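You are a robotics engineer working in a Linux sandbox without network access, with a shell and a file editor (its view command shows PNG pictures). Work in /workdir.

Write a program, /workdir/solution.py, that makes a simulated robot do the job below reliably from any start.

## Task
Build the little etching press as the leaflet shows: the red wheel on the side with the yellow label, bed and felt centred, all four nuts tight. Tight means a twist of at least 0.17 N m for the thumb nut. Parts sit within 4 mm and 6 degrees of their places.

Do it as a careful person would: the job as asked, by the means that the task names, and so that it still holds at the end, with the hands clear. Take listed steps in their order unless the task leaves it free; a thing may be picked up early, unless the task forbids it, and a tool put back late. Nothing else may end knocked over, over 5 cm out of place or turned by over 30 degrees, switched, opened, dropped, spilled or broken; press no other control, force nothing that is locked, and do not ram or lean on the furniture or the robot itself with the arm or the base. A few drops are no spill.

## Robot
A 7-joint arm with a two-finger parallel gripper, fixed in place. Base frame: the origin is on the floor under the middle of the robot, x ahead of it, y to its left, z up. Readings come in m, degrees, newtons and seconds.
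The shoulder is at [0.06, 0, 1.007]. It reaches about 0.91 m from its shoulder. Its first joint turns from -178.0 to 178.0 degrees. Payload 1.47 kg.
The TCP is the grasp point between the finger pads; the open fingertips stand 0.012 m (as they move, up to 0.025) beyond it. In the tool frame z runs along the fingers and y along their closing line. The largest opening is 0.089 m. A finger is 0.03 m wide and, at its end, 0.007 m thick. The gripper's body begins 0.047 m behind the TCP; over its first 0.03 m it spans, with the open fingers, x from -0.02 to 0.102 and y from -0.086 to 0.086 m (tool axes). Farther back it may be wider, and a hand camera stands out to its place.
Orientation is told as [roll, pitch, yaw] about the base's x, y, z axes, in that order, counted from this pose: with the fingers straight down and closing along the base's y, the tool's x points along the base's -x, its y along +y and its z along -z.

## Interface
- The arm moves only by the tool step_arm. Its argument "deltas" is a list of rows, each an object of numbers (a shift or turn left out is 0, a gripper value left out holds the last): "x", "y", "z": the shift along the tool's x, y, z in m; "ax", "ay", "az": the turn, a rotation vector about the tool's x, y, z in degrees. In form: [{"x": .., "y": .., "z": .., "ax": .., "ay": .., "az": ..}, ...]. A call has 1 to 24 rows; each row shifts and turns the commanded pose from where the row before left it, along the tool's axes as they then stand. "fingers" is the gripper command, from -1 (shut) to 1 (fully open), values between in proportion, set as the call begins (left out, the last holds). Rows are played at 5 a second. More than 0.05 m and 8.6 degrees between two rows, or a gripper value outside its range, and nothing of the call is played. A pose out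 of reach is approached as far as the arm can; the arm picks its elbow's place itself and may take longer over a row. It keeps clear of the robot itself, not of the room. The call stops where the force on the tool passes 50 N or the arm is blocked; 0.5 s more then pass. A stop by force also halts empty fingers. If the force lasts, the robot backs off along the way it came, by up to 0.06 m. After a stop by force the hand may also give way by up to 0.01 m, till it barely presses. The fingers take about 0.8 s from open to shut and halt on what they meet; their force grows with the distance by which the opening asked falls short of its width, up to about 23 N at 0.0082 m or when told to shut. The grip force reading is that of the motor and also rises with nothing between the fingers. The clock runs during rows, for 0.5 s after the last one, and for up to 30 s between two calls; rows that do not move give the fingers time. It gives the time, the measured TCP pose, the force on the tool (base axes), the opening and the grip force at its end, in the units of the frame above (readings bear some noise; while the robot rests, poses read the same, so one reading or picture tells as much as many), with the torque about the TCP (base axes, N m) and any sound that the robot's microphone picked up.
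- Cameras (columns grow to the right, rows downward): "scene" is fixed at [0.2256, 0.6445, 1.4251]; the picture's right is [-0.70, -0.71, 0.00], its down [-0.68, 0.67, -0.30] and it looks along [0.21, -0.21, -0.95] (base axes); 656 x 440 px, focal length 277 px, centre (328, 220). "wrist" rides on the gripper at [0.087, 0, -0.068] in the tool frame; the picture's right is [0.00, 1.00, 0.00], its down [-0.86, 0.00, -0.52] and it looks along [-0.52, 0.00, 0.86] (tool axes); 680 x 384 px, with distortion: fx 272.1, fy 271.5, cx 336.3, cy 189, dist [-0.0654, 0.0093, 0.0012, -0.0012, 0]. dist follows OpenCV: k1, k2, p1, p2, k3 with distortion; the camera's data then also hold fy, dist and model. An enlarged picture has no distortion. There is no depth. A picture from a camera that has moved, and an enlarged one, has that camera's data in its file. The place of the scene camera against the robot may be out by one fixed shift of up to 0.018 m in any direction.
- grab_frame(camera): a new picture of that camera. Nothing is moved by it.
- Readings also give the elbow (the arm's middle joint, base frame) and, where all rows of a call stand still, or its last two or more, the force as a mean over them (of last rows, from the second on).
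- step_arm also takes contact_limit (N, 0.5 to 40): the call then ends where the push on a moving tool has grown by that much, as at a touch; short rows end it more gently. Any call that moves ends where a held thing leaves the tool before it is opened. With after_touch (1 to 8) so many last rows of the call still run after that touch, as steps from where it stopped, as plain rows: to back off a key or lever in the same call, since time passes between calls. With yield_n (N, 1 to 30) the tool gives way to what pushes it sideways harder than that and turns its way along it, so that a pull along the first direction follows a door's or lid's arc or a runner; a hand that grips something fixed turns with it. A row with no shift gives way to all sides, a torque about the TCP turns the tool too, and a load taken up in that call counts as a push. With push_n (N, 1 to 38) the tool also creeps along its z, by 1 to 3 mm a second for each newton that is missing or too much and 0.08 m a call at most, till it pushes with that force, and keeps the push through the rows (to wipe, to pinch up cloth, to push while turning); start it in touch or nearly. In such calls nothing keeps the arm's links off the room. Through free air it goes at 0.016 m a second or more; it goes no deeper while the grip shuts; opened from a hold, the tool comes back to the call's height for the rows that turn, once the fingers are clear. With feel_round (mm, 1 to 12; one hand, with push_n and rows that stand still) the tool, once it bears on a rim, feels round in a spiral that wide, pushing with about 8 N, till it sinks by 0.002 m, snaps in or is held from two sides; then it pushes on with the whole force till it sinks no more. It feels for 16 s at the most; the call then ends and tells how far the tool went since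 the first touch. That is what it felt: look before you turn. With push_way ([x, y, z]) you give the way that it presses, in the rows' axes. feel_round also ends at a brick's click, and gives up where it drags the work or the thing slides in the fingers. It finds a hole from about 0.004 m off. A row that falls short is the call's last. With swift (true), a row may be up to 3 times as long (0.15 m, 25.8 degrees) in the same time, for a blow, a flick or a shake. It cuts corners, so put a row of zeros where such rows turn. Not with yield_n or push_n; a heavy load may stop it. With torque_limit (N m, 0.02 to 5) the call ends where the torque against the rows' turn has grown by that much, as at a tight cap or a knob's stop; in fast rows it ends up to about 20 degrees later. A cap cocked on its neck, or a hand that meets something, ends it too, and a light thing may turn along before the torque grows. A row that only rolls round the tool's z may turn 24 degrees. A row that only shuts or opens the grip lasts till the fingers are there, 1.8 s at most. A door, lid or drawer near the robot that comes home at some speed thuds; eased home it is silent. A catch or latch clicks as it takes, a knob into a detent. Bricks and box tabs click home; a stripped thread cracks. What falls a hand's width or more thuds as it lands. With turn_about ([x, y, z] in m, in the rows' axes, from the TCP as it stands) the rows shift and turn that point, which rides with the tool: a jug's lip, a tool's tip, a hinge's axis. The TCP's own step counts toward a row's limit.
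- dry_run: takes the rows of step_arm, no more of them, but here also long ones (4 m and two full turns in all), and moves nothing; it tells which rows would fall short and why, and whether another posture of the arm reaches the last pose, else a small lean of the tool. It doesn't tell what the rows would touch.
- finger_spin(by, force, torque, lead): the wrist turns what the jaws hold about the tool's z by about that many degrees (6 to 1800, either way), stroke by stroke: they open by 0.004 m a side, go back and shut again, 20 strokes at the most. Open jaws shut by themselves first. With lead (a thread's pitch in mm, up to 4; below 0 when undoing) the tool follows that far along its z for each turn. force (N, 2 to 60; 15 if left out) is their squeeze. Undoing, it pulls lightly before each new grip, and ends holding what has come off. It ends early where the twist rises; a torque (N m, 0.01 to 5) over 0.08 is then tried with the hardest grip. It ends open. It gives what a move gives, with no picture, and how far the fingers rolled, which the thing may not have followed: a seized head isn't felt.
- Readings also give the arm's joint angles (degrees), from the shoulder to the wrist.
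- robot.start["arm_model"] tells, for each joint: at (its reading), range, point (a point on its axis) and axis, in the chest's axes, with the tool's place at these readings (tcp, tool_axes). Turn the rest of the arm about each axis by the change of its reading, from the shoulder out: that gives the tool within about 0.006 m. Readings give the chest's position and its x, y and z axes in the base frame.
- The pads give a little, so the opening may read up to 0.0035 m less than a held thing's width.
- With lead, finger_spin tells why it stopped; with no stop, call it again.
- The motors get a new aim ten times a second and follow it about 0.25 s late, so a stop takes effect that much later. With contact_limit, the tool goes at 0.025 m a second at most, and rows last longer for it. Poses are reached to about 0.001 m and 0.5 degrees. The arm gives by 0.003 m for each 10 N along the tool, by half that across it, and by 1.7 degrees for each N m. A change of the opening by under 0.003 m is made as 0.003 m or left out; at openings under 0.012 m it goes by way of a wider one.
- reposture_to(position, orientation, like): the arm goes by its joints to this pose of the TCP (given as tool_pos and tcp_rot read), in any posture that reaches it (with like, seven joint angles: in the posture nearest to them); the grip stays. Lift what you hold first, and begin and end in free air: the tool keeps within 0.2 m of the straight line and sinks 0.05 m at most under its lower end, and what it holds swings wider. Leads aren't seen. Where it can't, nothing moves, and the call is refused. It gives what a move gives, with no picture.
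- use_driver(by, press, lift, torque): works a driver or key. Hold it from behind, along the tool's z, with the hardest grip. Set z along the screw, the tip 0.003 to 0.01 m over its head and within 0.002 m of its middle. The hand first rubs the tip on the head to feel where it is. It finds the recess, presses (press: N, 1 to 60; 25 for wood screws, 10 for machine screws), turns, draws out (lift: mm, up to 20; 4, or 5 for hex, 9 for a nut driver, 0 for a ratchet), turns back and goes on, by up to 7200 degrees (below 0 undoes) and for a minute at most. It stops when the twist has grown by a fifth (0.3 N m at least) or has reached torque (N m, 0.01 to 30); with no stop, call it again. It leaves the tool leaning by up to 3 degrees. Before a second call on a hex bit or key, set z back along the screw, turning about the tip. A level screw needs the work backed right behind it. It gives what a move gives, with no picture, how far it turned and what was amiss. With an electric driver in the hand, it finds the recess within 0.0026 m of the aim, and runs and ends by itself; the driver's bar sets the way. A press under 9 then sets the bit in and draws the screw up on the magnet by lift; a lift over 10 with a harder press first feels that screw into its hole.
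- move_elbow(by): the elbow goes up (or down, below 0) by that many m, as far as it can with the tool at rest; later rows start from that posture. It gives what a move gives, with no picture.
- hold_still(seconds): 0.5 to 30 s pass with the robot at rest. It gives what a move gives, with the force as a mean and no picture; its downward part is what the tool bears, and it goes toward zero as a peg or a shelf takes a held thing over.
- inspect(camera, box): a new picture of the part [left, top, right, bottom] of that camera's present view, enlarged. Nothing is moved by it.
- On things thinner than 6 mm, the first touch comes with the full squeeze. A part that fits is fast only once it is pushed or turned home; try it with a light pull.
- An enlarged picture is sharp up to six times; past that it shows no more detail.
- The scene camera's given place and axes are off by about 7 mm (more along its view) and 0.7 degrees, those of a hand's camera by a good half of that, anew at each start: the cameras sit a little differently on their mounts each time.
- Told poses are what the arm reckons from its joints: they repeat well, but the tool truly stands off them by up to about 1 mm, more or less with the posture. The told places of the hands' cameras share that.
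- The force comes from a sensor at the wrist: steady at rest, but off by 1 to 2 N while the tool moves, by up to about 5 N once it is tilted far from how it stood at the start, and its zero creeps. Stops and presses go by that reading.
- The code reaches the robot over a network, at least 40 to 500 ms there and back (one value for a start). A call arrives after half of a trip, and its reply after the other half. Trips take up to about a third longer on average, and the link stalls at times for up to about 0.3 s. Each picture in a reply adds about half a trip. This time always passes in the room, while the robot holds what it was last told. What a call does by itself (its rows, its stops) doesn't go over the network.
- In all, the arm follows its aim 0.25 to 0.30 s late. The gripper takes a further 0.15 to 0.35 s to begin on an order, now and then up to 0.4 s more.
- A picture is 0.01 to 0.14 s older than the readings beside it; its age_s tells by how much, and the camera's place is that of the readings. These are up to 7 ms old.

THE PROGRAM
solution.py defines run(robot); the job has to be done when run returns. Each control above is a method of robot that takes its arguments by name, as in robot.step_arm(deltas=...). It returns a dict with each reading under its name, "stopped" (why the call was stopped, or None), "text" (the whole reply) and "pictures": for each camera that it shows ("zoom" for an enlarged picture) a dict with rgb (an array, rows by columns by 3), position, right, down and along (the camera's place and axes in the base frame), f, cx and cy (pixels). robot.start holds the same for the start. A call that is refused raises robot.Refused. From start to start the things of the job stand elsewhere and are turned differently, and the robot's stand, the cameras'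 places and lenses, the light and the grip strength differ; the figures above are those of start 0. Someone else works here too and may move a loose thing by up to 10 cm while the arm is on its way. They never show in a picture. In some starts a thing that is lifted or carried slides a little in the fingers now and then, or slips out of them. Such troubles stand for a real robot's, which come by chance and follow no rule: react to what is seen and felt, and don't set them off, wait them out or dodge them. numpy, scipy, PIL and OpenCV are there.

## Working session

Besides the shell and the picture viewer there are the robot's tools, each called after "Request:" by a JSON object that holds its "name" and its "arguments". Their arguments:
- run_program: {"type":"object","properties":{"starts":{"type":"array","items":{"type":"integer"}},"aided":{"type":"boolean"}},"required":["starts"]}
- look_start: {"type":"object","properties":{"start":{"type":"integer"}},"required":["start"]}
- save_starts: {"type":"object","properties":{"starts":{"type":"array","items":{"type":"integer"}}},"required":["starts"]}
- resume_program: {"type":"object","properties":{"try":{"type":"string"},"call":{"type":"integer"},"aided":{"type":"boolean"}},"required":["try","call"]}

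Start 0 reads:
t: 0.0
tool_pos: [0.0947, 0.4343, 1.06]
tcp_rot: [0.0, 0.0, 0.0]
force: [0.0, 0.0, 0.0]
moment: [0.0, 0.0, 0.0]
grip_width: 0.0888
finger_force: 0.0
joint angles: [84.8, -8.5, 0.6, 110.9, 0.0, 77.7, -94.6]
elbow: [0.06, 0.0079, 1.305]
chest position: [-0.0, -0.0, 1.0072]
chest axes: [[1.0, -0.0002, 0.0], [0.0002, 1.0, 0.0], [0.0, 0.0, 1.0]]
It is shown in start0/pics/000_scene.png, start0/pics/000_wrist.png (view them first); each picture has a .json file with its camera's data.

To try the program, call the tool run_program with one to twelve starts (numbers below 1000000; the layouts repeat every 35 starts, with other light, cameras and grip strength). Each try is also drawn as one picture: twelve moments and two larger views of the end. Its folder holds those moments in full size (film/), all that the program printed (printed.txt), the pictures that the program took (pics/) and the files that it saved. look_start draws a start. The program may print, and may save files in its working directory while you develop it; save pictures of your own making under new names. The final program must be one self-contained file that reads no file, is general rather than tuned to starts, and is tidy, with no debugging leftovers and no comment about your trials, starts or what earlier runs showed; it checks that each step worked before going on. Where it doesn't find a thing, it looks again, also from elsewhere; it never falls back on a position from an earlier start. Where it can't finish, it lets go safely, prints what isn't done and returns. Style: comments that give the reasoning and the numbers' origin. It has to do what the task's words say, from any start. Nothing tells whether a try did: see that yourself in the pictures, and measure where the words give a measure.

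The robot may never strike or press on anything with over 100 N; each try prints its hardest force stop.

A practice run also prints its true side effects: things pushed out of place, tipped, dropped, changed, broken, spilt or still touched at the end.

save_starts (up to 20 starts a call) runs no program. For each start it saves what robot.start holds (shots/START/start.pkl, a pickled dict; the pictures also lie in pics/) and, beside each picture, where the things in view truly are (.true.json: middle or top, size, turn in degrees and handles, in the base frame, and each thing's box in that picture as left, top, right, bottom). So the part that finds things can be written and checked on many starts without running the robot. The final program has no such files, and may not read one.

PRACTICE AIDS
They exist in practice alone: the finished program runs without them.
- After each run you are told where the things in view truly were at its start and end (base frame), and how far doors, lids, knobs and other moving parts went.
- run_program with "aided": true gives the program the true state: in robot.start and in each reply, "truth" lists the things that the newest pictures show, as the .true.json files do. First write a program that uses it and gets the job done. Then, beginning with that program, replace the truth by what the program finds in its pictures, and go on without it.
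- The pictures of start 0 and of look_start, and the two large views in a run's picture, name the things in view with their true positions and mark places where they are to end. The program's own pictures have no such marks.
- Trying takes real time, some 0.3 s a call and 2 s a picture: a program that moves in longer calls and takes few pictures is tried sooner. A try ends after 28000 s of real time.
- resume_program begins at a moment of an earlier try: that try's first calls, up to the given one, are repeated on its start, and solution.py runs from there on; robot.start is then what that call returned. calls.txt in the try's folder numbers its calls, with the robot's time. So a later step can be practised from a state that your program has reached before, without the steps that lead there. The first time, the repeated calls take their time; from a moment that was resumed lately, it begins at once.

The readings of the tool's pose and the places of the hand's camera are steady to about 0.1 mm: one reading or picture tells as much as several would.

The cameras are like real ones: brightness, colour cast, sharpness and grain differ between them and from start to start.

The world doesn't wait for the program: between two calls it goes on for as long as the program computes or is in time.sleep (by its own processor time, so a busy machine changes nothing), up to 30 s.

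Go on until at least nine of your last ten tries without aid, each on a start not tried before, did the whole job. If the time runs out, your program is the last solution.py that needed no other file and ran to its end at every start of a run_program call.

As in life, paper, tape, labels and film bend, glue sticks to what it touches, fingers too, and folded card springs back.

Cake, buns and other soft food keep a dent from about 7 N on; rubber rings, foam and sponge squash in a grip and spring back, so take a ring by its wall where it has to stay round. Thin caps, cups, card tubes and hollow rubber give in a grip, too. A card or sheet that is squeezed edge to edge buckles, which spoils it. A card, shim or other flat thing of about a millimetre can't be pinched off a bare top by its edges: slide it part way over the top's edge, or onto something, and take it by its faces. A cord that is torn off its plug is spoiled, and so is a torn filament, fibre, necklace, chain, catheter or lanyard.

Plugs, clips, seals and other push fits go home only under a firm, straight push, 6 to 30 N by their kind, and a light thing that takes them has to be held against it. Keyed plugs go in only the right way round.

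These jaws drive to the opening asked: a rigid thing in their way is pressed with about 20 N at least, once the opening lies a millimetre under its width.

```bash
cd /workdir; ls -laR . | head -50; cat start0/pics/*.json
```

```text
.:
total 16
drwxr-xr-x  4 agent agent 4096 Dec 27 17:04 .
drwxr-xr-x 22 root  root  4096 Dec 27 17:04 ..
drwxr-xr-x  2 agent agent 4096 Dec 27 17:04 pics
drwxr-xr-x  3 agent agent 4096 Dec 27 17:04 start0

./pics:
total 8
drwxr-xr-x 2 agent agent 4096 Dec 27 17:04 .
drwxr-xr-x 4 agent agent 4096 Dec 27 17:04 ..

./start0:
total 12
drwxr-xr-x 3 agent agent 4096 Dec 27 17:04 .
drwxr-xr-x 4 agent agent 4096 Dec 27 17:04 ..
drwxr-xr-x 2 agent agent 4096 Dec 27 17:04 pics

./start0/pics:
total 876
drwxr-xr-x 2 agent agent   4096 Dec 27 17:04 .
drwxr-xr-x 3 agent agent   4096 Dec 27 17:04 ..
-rw-r--r-- 1 agent agent    199 Jan  1  1970 000_scene.json
-rw-r--r-- 1 agent agent 465921 Jan  1  1970 000_scene.png
-rw-r--r-- 1 agent agent    272 Jan  1  1970 000_wrist.json
-rw-r--r-- 1 agent agent 411330 Jan  1  1970 000_wrist.png
{"position": [0.2256, 0.6445, 1.4251], "right": [-0.6997, -0.7145, 0.0], "down": [-0.6816, 0.6675, -0.2996], "along": [0.2141, -0.2097, -0.9541], "f": 277.4, "cx": 328.0, "cy": 220.0, "age_s": 0.116}{"position": [0.0084, 0.4335, 1.1272], "right": [0.0018, 1.0, 0.0008], "down": [0.855, -0.002, 0.5187], "along": [0.5187, -0.0002, -0.855], "f": 272.1, "cx": 336.3, "cy": 189.0, "fy": 271.5, "dist": [-0.0654, 0.0093, 0.0012, -0.0012, 0], "model": "radial", "age_s": 0.022}
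```

View /workdir/start0/pics/000_scene.png

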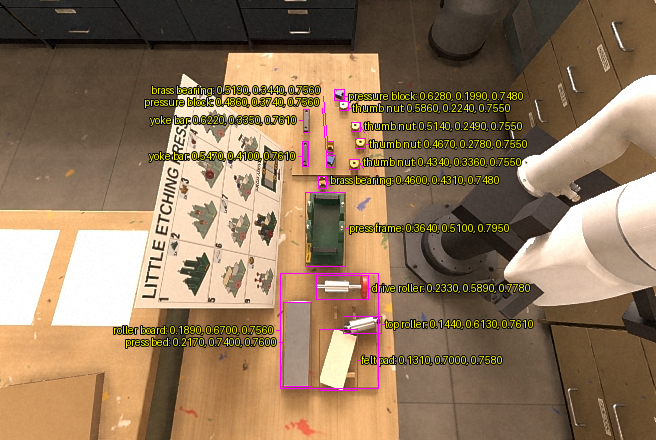

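View /workdir/start0/pics/000_wrist.png

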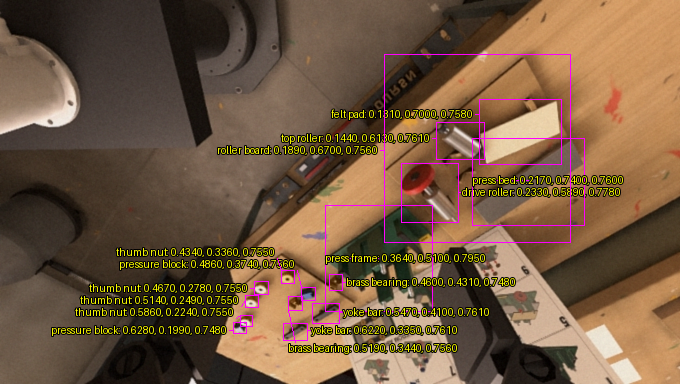

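Request:
{"name": "save_starts", "arguments": {"starts": [0,1,2,3,4,5,6,7,8,9,10,11,12,13,14,15,16,17,18,19]}}

```text
shots/0: start.pkl, pics/000_scene.true.json, pics/000_wrist.true.json
shots/1: start.pkl, pics/000_scene.true.json, pics/000_wrist.true.json
shots/2: start.pkl, pics/000_scene.true.json, pics/000_wrist.true.json
shots/3: start.pkl, pics/000_scene.true.json, pics/000_wrist.true.json
shots/4: start.pkl, pics/000_scene.true.json, pics/000_wrist.true.json
shots/5: start.pkl, pics/000_scene.true.json, pics/000_wrist.true.json
shots/6: start.pkl, pics/000_scene.true.json, pics/000_wrist.true.json
shots/7: start.pkl, pics/000_scene.true.json, pics/000_wrist.true.json
shots/8: start.pkl, pics/000_scene.true.json, pics/000_wrist.true.json
shots/9: start.pkl, pics/000_scene.true.json, pics/000_wrist.true.json
shots/10: start.pkl, pics/000_scene.true.json, pics/000_wrist.true.json
shots/11: start.pkl, pics/000_scene.true.json, pics/000_wrist.true.json
shots/12: start.pkl, pics/000_scene.true.json, pics/000_wrist.true.json
shots/13: start.pkl, pics/000_scene.true.json, pics/000_wrist.true.json
shots/14: start.pkl, pics/000_scene.true.json, pics/000_wrist.true.json
shots/15: start.pkl, pics/000_scene.true.json, pics/000_wrist.true.json
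shots/16: start.pkl, pics/000_scene.true.json, pics/000_wrist.true.json
shots/17: start.pkl, pics/000_scene.true.json, pics/000_wrist.true.json
shots/18: start.pkl, pics/000_scene.true.json, pics/000_wrist.true.json
shots/19: start.pkl, pics/000_scene.true.json, pics/000_wrist.true.json
```

```bash
cd /workdir; ls -R shots | head -30; cat shots/0/pics/*scene*.true.json; nproc; free -g; python3 -c "import cv2, numpy, scipy; print(cv2.__version__, numpy.__version__, scipy.__version__)"; pip list 2>/dev/null
```

```text
shots:
0
1
10
11
12
13
14
15
16
17
18
19
2
3
4
5
6
7
8
9

shots/0:
pics
start.pkl

shots/0/pics:
000_scene.json
000_scene.png
000_scene.true.json
{"time_s": 0.0, "things": [{"name": "press frame", "centre": [0.364, 0.51, 0.795], "size": [0.19, 0.092, 0.109], "yaw": 133.0, "tilt": 0, "foot_top_z": [0.74, 0.849], "box": [305, 192, 345, 266]}, {"name": "drive roller", "centre": [0.233, 0.589, 0.778], "size": [0.054, 0.116, 0.054], "yaw": -45.0, "tilt": 1, "foot_top_z": [0.75, 0.806], "box": [316, 275, 368, 299]}, {"name": "press bed", "centre": [0.217, 0.74, 0.76], "size": [0.17, 0.054, 0.006], "yaw": -45.0, "tilt": 0, "foot_top_z": [0.757, 0.763], "box": [283, 302, 311, 386]}, {"name": "felt pad", "centre": [0.131, 0.7, 0.758], "size": [0.11, 0.052, 0.003], "yaw": -62.0, "tilt": 0, "foot_top_z": [0.757, 0.76], "box": [319, 329, 357, 390]}, {"name": "top roller", "centre": [0.144, 0.613, 0.761], "size": [0.026, 0.084, 0.026], "yaw": -31.0, "tilt": 7, "foot_top_z": [0.746, 0.775], "box": [343, 316, 381, 333]}, {"name": "brass bearing", "centre": [0.46, 0.431, 0.748], "size": [0.024, 0.017, 0.016], "yaw": -36.0, "tilt": 0, "foot_top_z": [0.74, 0.756], "box": [318, 176, 326, 188]}, {"name": "pressure block", "centre": [0.486, 0.374, 0.756], "size": [0.024, 0.017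, 0.016], "yaw": -68.0, "tilt": 0, "foot_top_z": [0.748, 0.764], "box": [326, 155, 335, 167]}, {"name": "yoke bar", "centre": [0.547, 0.41, 0.761], "size": [0.072, 0.014, 0.008], "yaw": -45.0, "tilt": 0, "foot_top_z": [0.757, 0.765], "box": [302, 141, 308, 166]}, {"name": "brass bearing", "centre": [0.519, 0.344, 0.756], "size": [0.024, 0.017, 0.016], "yaw": -45.0, "tilt": 0, "foot_top_z": [0.748, 0.764], "box": [327, 141, 333, 152]}, {"name": "pressure block", "centre": [0.628, 0.199, 0.748], "size": [0.024, 0.017, 0.016], "yaw": -163.0, "tilt": 0, "foot_top_z": [0.74, 0.756], "box": [334, 89, 344, 100]}, {"name": "yoke bar", "centre": [0.622, 0.335, 0.761], "size": [0.072, 0.014, 0.008], "yaw": -45.0, "tilt": 0, "foot_top_z": [0.757, 0.765], "box": [303, 109, 309, 132]}, {"name": "thumb nut", "centre": [0.434, 0.336, 0.755], "size": [0.025, 0.025, 0.015], "yaw": -45.0, "tilt": 0, "foot_top_z": [0.748, 0.763], "box": [349, 159, 359, 169]}, {"name": "thumb nut", "centre": [0.467, 0.278, 0.755], "size": [0.025, 0.025, 0.015], "yaw": 97.0, "tilt": 0, "foot_top_z": [0.748, 0.763], "box": [355, 138, 365, 148]}, {"name": "thumb nut", "centre": [0.514, 0.249, 0.755], "size": [0.025, 0.025, 0.015], "yaw": -4.0, "tilt": 0, "foot_top_z": [0.748, 0.763], "box": [351, 122, 360, 131]}, {"name": "thumb nut", "centre": [0.586, 0.224, 0.755], "size": [0.025, 0.025, 0.015], "yaw": 79.0, "tilt": 0, "foot_top_z": [0.748, 0.763], "box": [339, 101, 348, 110]}, {"name": "roller board", "centre": [0.189, 0.67, 0.756], "size": [0.24, 0.21, 0.032], "yaw": -45.0, "tilt": 0, "foot_top_z": [0.74, 0.772], "box": [280, 273, 378, 388]}]}2
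               total        used        free      shared  buff/cache   available
Mem:               3           0           3           0           0           3
Swap:              0           0           0
4.12.0 2.3.5 1.16.1
```

```bash
cd /workdir; cat > solution.py <<'EOF'
import numpy as np, cv2
def run(robot):
    print({k:v for k,v in robot.start.items() if k not in('pictures',)})
    for i,b in enumerate([[130,70,300,310],[135,200,245,310],[185,200,295,310],[145,130,255,240],[190,130,300,240],[170,65,290,175],[275,175,385,275],[275,265,390,395],[280,80,385,190]]):
        r=robot.inspect(camera='scene',box=b)
        if i==0: print({k:v for k,v in r.items() if k not in('pictures',)}, {k:v for k,v in r['pictures']['zoom'].items() if k!='rgb'})
        print(r['pictures']['zoom']['rgb'].shape)
EOF
python3 - <<'EOF'
import pickle
s=pickle.load(open('/workdir/shots/0/start.pkl','rb'))
for k,v in s.items():
    if k!='pictures': print(k,v)
EOF
python3 - <<'EOF'
import cv2,numpy as np
for j in range(2):
    ims=[cv2.imread(f'/workdir/shots/{i}/pics/000_scene.png') for i in range(j*9+1,j*9+10)]
    print([i.shape for i in ims])
    ims=[cv2.resize(i,(656,440)) for i in ims]
    cv2.imwrite(f'/workdir/m{j}.png',np.vstack([np.hstack(ims[k*3:k*3+3]) for k in range(3)]))
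EOF
```

```text
stopped None
text t: 0.0
tool_pos: [0.0947, 0.4343, 1.06]
tcp_rot: [0.0, 0.0, 0.0]
force: [0.0, 0.0, 0.0]
moment: [0.0, 0.0, 0.0]
grip_width: 0.0888
finger_force: 0.0
joint angles: [84.8, -8.5, 0.6, 110.9, 0.0, 77.7, -94.6]
elbow: [0.06, 0.0079, 1.305]
chest position: [-0.0, -0.0, 1.0072]
chest axes: [[1.0, -0.0002, 0.0], [0.0002, 1.0, 0.0], [0.0, 0.0, 1.0]]
t 0.0
tool_pos [0.0947, 0.4343, 1.06]
tcp_rot [0.0, 0.0, 0.0]
force [0.0, 0.0, 0.0]
moment [0.0, 0.0, 0.0]
grip_width 0.0888
finger_force 0.0
joint angles [84.8, -8.5, 0.6, 110.9, 0.0, 77.7, -94.6]
elbow [0.06, 0.0079, 1.305]
chest position [-0.0, -0.0, 1.0072]
chest axes [[1.0, -0.0002, 0.0], [0.0002, 1.0, 0.0], [0.0, 0.0, 1.0]]
arm_model {'at': [84.84, -8.55, 0.59, 110.9, 0.05, 77.66, -94.58], 'range': [[-175.0, 175.0], [-116.0, 118.0], [-175.0, 175.0], [-3.0, 181.0], [-175.0, 175.0], [-95.0, 178.0], [-175.0, 175.0]], 'point': [[0.06, 0.0, 0.0], [0.06, 0.0, 0.0], [0.0561, -0.0434, 0.2897], [0.0602, 0.0084, 0.2975], [0.0883, 0.3584, 0.3], [0.0883, 0.3584, 0.3], [0.0944, 0.4341, 0.2029]], 'axis': [[0.0, 0.0, 1.0], [-0.9959, 0.09, 0.0], [-0.0134, -0.148, 0.9889], [-0.9968, 0.0799, -0.0015], [0.0784, 0.9737, -0.214], [-0.9968, 0.0801, -0.0007], [0.0007, -0.0003, -1.0]], 'slides': [False, False, False, False, False, False, False], 'tcp': [0.0945, 0.4341, 0.0531], 'tool_axes': [[-1.0, 0.0003, -0.0007], [0.0003, 1.0, -0.0003], [0.0007, -0.0003, -1.0]]}
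[(440, 656, 3), (440, 656, 3), (440, 656, 3), (440, 656, 3), (440, 656, 3), (440, 656, 3), (440, 656, 3), (440, 656, 3), (440, 656, 3)]
[(440, 656, 3), (440, 656, 3), (440, 656, 3), (440, 656, 3), (440, 656, 3), (440, 656, 3), (440, 656, 3), (440, 656, 3), (440, 656, 3)]
```

Request:
{"name": "run_program", "arguments": {"starts": [0], "aided": true}}

```text
start 0: the program ran to its end; ended at 2 s after 9 calls; force stops 0; side effects: none; picture: runs/002_start0/film.png
truly, at the start (base frame, m): press frame middle [0.364, 0.51, 0.795], turned 133.0 degrees; drive roller middle [0.233, 0.589, 0.778], turned -45.0 degrees; press bed middle [0.217, 0.74, 0.76], turned -45.0 degrees; felt pad middle [0.131, 0.7, 0.758], turned -62.0 degrees; top roller middle [0.144, 0.613, 0.761], turned -31.0 degrees; brass bearing middle [0.46, 0.431, 0.748], turned -36.0 degrees; pressure block middle [0.486, 0.374, 0.756], turned -68.0 degrees; yoke bar middle [0.547, 0.41, 0.761], turned -45.0 degrees; brass bearing middle [0.519, 0.344, 0.756], turned -45.0 degrees; pressure block middle [0.628, 0.199, 0.748], turned -163.0 degrees; yoke bar middle [0.622, 0.335, 0.761], turned -45.0 degrees; thumb nut middle [0.434, 0.336, 0.755], turned -45.0 degrees; thumb nut middle [0.467, 0.278, 0.755], turned 97.0 degrees; thumb nut middle [0.514, 0.249, 0.755], turned -4.0 degrees; thumb nut middle [0.586, 0.224, 0.755], turned 79.0 degrees; roller board middle [0.189, 0.67, 0.756], turned -45.0 degrees
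truly, at the end (base frame, m): press frame middle [0.364, 0.51, 0.795], turned 133.0 degrees; drive roller middle [0.233, 0.589, 0.778], turned -45.0 degrees; press bed middle [0.217, 0.74, 0.76], turned -45.0 degrees; felt pad middle [0.131, 0.7, 0.758], turned -62.0 degrees; top roller middle [0.144, 0.613, 0.761], turned -31.0 degrees; brass bearing middle [0.46, 0.431, 0.748], turned -36.0 degrees; pressure block middle [0.486, 0.374, 0.756], turned -68.0 degrees; yoke bar middle [0.547, 0.41, 0.761], turned -45.0 degrees; brass bearing middle [0.519, 0.344, 0.756], turned -45.0 degrees; pressure block middle [0.628, 0.199, 0.748], turned -163.0 degrees; yoke bar middle [0.622, 0.335, 0.761], turned -45.0 degrees; thumb nut middle [0.434, 0.336, 0.755], turned -45.0 degrees; thumb nut middle [0.467, 0.278, 0.755], turned 97.0 degrees; thumb nut middle [0.514, 0.249, 0.755], turned -4.0 degrees; thumb nut middle [0.586, 0.224, 0.755], turned 79.0 degrees; roller board middle [0.189, 0.67, 0.756], turned -45.0 degrees
9]}, {'name': 'drive roller', 'centre': [0.233, 0.589, 0.778], 'size': [0.054, 0.116, 0.054], 'yaw': -45.0, 'tilt': 1, 'foot_top_z': [0.75, 0.806]}, {'name': 'press bed', 'centre': [0.217, 0.74, 0.76], 'size': [0.17, 0.054, 0.006], 'yaw': -45.0, 'tilt': 0, 'foot_top_z': [0.757, 0.763]}, {'name': 'felt pad', 'centre': [0.131, 0.7, 0.758], 'size': [0.11, 0.052, 0.003], 'yaw': -62.0, 'tilt': 0, 'foot_top_z': [0.757, 0.76]}, {'name': 'top roller', 'centre': [0.144, 0.613, 0.761], 'size': [0.026, 0.084, 0.026], 'yaw': -31.0, 'tilt': 7, 'foot_top_z': [0.746, 0.775]}, {'name': 'brass bearing', 'centre': [0.46, 0.431, 0.748], 'size': [0.024, 0.017, 0.016], 'yaw': -36.0, 'tilt': 0, 'foot_top_z': [0.74, 0.756]}, {'name': 'pressure block', 'centre': [0.486, 0.374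, 0.756], 'size': [0.024, 0.017, 0.016], 'yaw': -68.0, 'tilt': 0, 'foot_top_z': [0.748, 0.764]}, {'name': 'yoke bar', 'centre': [0.547, 0.41, 0.761], 'size': [0.072, 0.014, 0.008], 'yaw': -45.0, 'tilt': 0, 'foot_top_z': [0.757, 0.765]}, {'name': 'brass bearing', 'centre': [0.519, 0.344, 0.756], 'size': [0.024, 0.017, 0.016], 'yaw': -45.0, 'tilt': 0, 'foot_top_z': [0.748, 0.764]}, {'name': 'pressure block', 'centre': [0.628, 0.199, 0.748], 'size': [0.024, 0.017, 0.016], 'yaw': -163.0, 'tilt': 0, 'foot_top_z': [0.74, 0.756]}, {'name': 'yoke bar', 'centre': [0.622, 0.335, 0.761], 'size': [0.072, 0.014, 0.008], 'yaw': -45.0, 'tilt': 0, 'foot_top_z': [0.757, 0.765]}, {'name': 'thumb nut', 'centre': [0.434, 0.336, 0.755], 'size': [0.025, 0.025, 0.015], 'yaw': -45.0, 'tilt': 0, 'foot_top_z': [0.748, 0.763]}, {'name': 'thumb nut', 'centre': [0.467, 0.278, 0.755], 'size': [0.025, 0.025, 0.015], 'yaw': 97.0, 'tilt': 0, 'foot_top_z': [0.748, 0.763]}, {'name': 'thumb nut', 'centre': [0.514, 0.249, 0.755], 'size': [0.025, 0.025, 0.015], 'yaw': -4.0, 'tilt': 0, 'foot_top_z': [0.748, 0.763]}, {'name': 'thumb nut', 'centre': [0.586, 0.224, 0.755], 'size': [0.025, 0.025, 0.015], 'yaw': 79.0, 'tilt': 0, 'foot_top_z': [0.748, 0.763]}, {'name': 'roller board', 'centre': [0.189, 0.67, 0.756], 'size': [0.24, 0.21, 0.032], 'yaw': -45.0, 'tilt': 0, 'foot_top_z': [0.74, 0.772]}]} {'position': array([0.2256, 0.6445, 1.4251]), 'right': array([-0.6997, -0.7145,  0.    ]), 'down': array([-0.6816,  0.6675, -0.2996]), 'along': array([ 0.2141, -0.2097, -0.9541]), 'f': 508.6, 'cx': 535.2, 'cy': 275.0, 'age_s': 0.119}
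(440, 656, 3)
(440, 656, 3)
(440, 656, 3)
(440, 656, 3)
(440, 656, 3)
(440, 656, 3)
(440, 656, 3)
(440, 656, 3)
(440, 656, 3)
```

```bash
cd /workdir; ls -R runs/002_start0; python3 - <<'EOF'
import cv2,numpy as np,glob
fs=sorted(glob.glob('/workdir/runs/002_start0/pics/*zoom*.png'))
print(fs)
ims=[cv2.imread(f) for f in fs]
cv2.imwrite('/workdir/m2.png',np.vstack([np.hstack(ims[k*3:k*3+3]) for k in range(3)]))
EOF
```

```text
runs/002_start0:
calls.txt
film
film.png
pics
printed.txt
solution.py

runs/002_start0/film:
00_0s.png
01_0s.png
02_0s.png
03_0s.png
04_0s.png
05_0s.png
06_2s.png
07_2s.png
08_2s.png
09_2s.png
10_2s.png
11_2s.png

runs/002_start0/pics:
000_scene.json
000_scene.png
000_wrist.json
000_wrist.png
001_zoom.json
001_zoom.png
002_zoom.json
002_zoom.png
003_zoom.json
003_zoom.png
004_zoom.json
004_zoom.png
005_zoom.json
005_zoom.png
006_zoom.json
006_zoom.png
007_zoom.json
007_zoom.png
008_zoom.json
008_zoom.png
009_zoom.json
009_zoom.png
['/workdir/runs/002_start0/pics/001_zoom.png', '/workdir/runs/002_start0/pics/002_zoom.png', '/workdir/runs/002_start0/pics/003_zoom.png', '/workdir/runs/002_start0/pics/004_zoom.png', '/workdir/runs/002_start0/pics/005_zoom.png', '/workdir/runs/002_start0/pics/006_zoom.png', '/workdir/runs/002_start0/pics/007_zoom.png', '/workdir/runs/002_start0/pics/008_zoom.png', '/workdir/runs/002_start0/pics/009_zoom.png']
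```

View /workdir/m2.png

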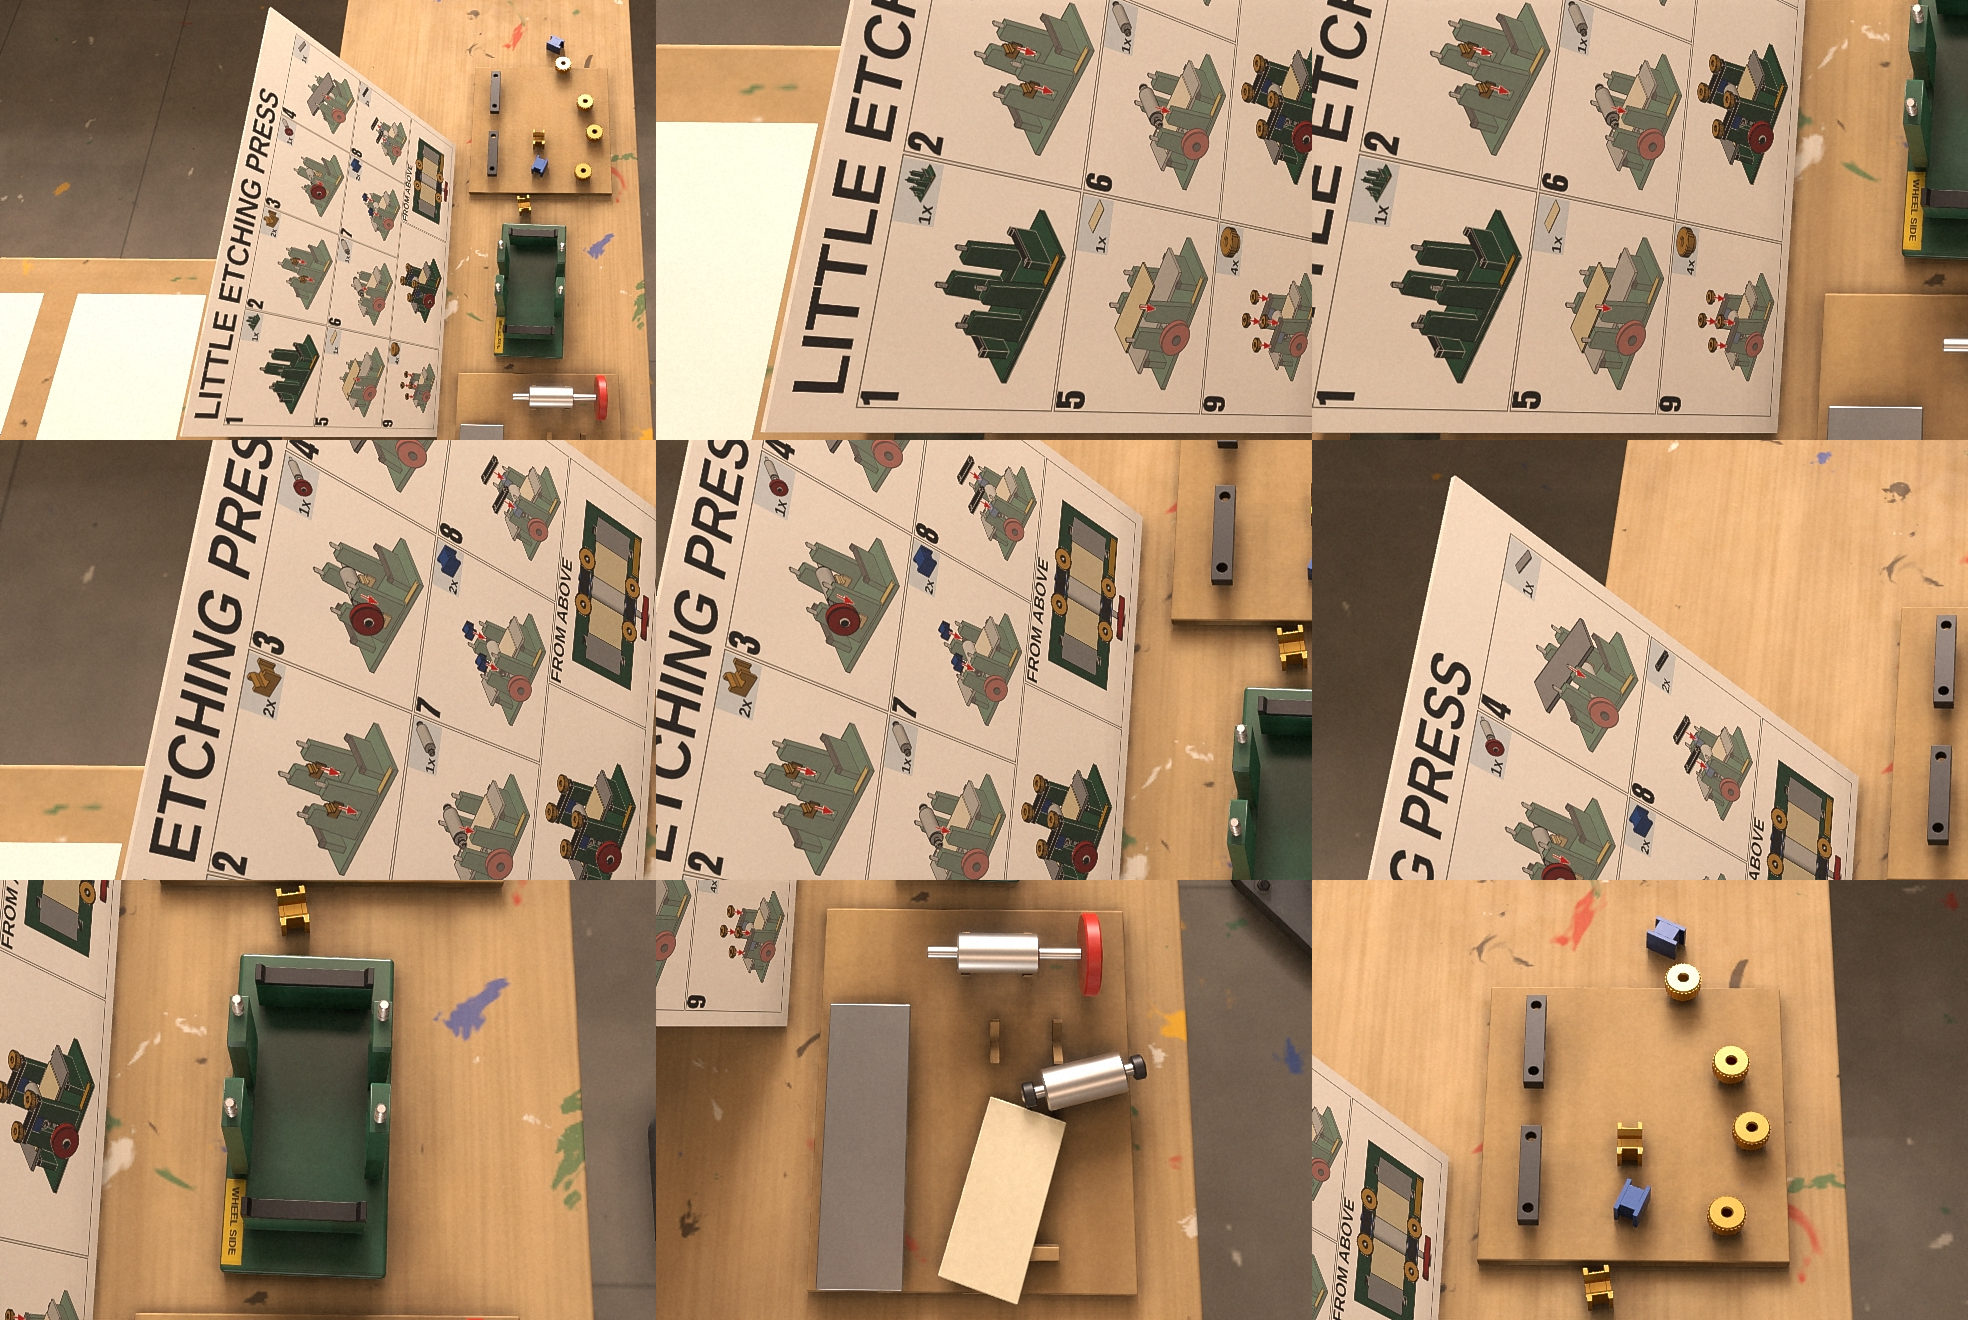

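View /workdir/m0.png

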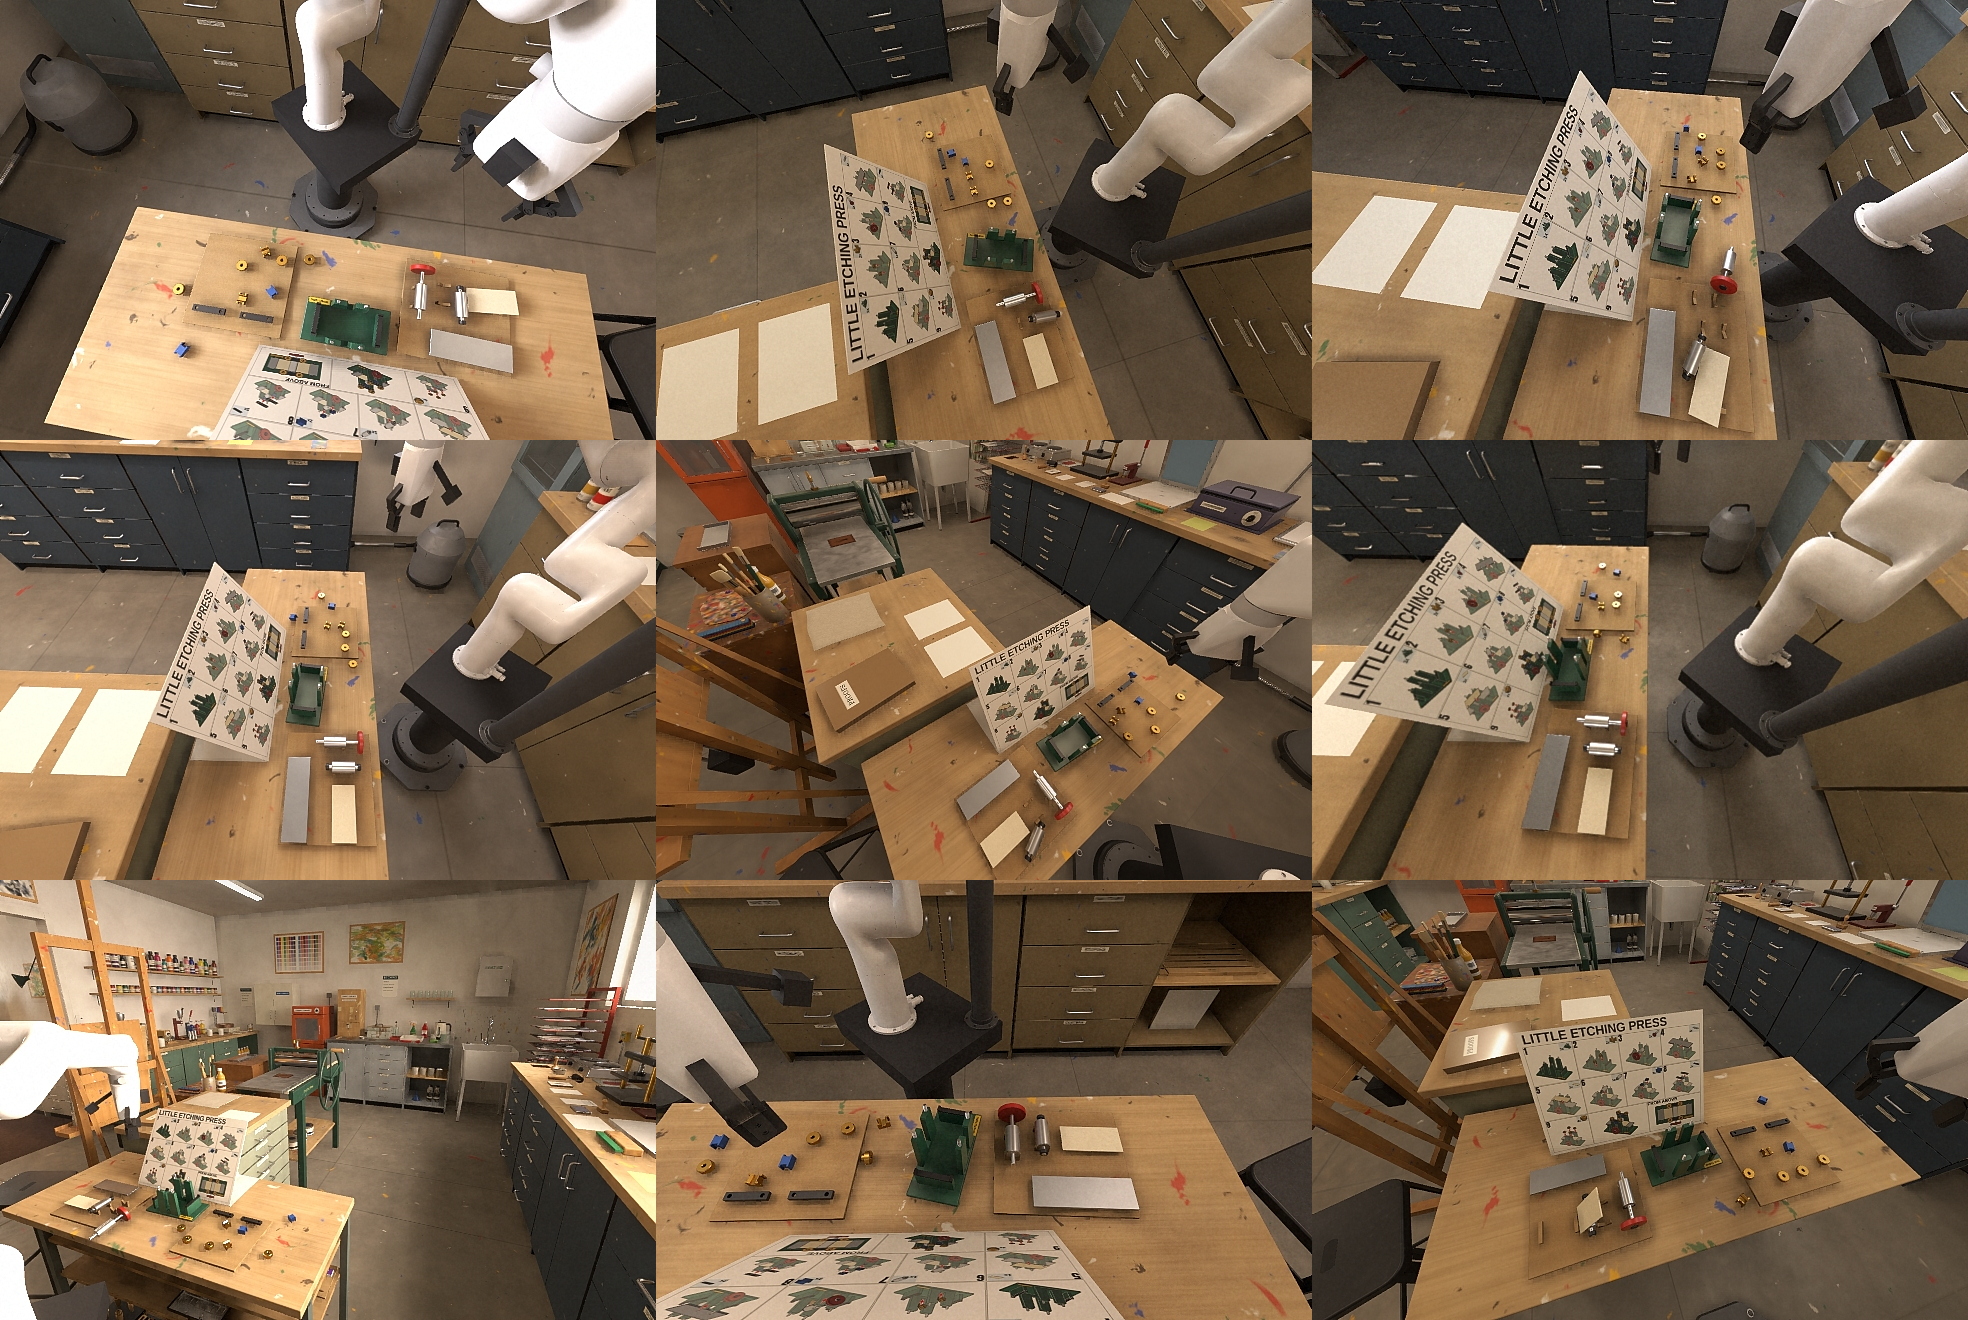

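View /workdir/runs/002_start0/film.png

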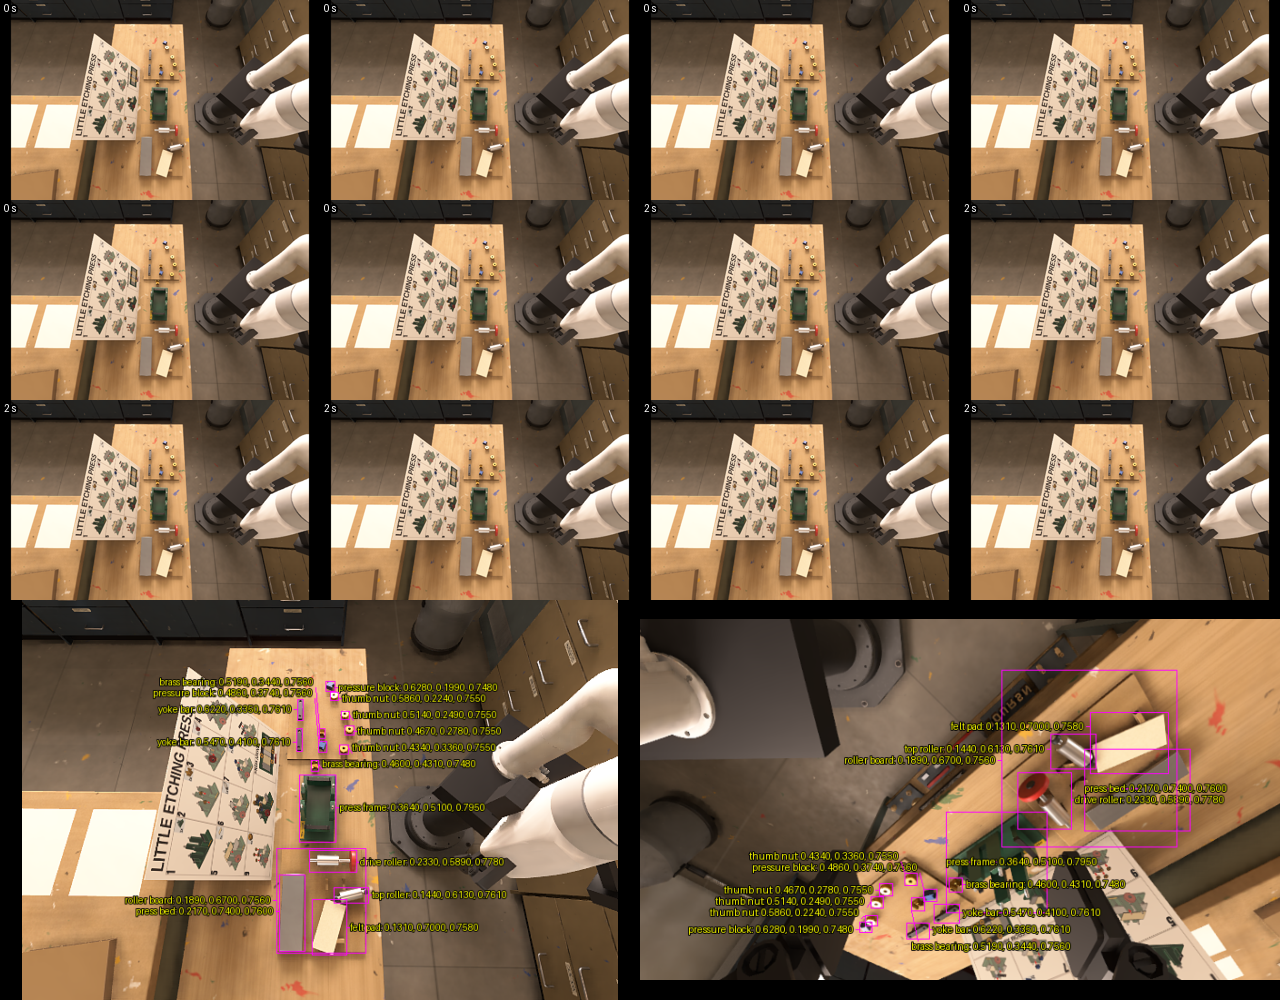

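```bash
cd /workdir; cat > tab.py <<'EOF'
import json,pickle,numpy as np,sys
for i in range(20):
    s=pickle.load(open(f'shots/{i}/start.pkl','rb'))
    th={}
    T=[]
    for c in('scene','wrist'):
        for t in json.load(open(f'shots/{i}/pics/000_{c}.true.json'))['things']:
            if not any(t['name']==u['name'] and t['centre']==u['centre'] for u in T): T.append(t)
    b=[t for t in T if t['name']=='roller board'][0]
    a=np.radians(b['yaw']); R=np.array([[np.cos(a),np.sin(a)],[-np.sin(a),np.cos(a)]])
    print('--',i,'tool',s['tool_pos'],s['tcp_rot'],'sh',s['chest position'],'board',b['centre'][:2],b['yaw'],'cam',np.round(s['pictures']['scene']['position'],2),s['pictures']['scene']['f'], 'robot in board',np.round(R@(np.array([.06,0])-b['centre'][:2]),2), len(T))
    print('   ',' | '.join('%s %d,%d,%d y%d t%d'%(''.join(w[:2] for w in t['name'].split()),*np.round(1000*R@(np.array(t['centre'][:2])-b['centre'][:2])),round(1000*(t['centre'][2]-b['foot_top_z'][0])),(t['yaw']-b['yaw']+180)%360-180,t['tilt']) for t in T if t is not b), b['foot_top_z'])
EOF
python3 tab.py
```

```text
-- 0 tool [0.0947, 0.4343, 1.06] [0.0, 0.0, 0.0] sh [-0.0, -0.0, 1.0072] board [0.189, 0.67] -45.0 cam [0.23 0.64 1.43] 277.4 robot in board [ 0.38 -0.56] 16
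    prfr 237,11,55 y178 t0 | drro 88,-26,38 y0 t1 | prbe -30,69,20 y0 t0 | fepa -62,-20,18 y-17 t0 | toro 8,-72,21 y14 t7 | brbe 361,23,8 y9 t0 | prbl 419,1,16 y-23 t0 | yoba 437,69,21 y0 t0 | brbe 464,3,16 y0 t0 | prbl 643,-23,8 y-118 t0 | yoba 543,69,21 y0 t0 | thnu 409,-63,15 y0 t0 | thnu 474,-81,15 y142 t0 | thnu 528,-68,15 y41 t0 | thnu 596,-35,15 y124 t0 [0.74, 0.772]
-- 1 tool [0.1126, 0.4652, 1.062] [0.0, 0.0, -0.1] sh [-0.0, 0.0, 1.007] board [0.152, 0.627] -48.0 cam [0.39 0.49 1.43] 287.1 robot in board [ 0.4  -0.49] 16
    prfr 234,73,55 y2 t0 | drro 88,-26,38 y0 t1 | prbe -31,69,20 y0 t0 | fepa -74,-42,18 y8 t0 | toro -6,-20,21 y6 t52 | brbe 451,-47,16 y-57 t0 | prbl 411,39,16 y-39 t0 | yoba 428,99,21 y3 t0 | brbe 472,67,16 y90 t0 | prbl 567,193,8 y69 t0 | yoba 534,104,21 y3 t0 | thnu 408,-35,15 y3 t0 | thnu 345,-51,7 y-103 t0 | thnu 494,-4,15 y34 t0 | thnu 621,76,7 y125 t0 [0.74, 0.772]Traceback (most recent call last):
  File "/workdir/tab.py", line 9, in <module>
    b=[t for t in T if t['name']=='roller board'][0]
      ~~~~~~~~~~~~~~~~~~~~~~~~~~~~~~~~~~~~~~~~~~~^^^
IndexError: list index out of range
```

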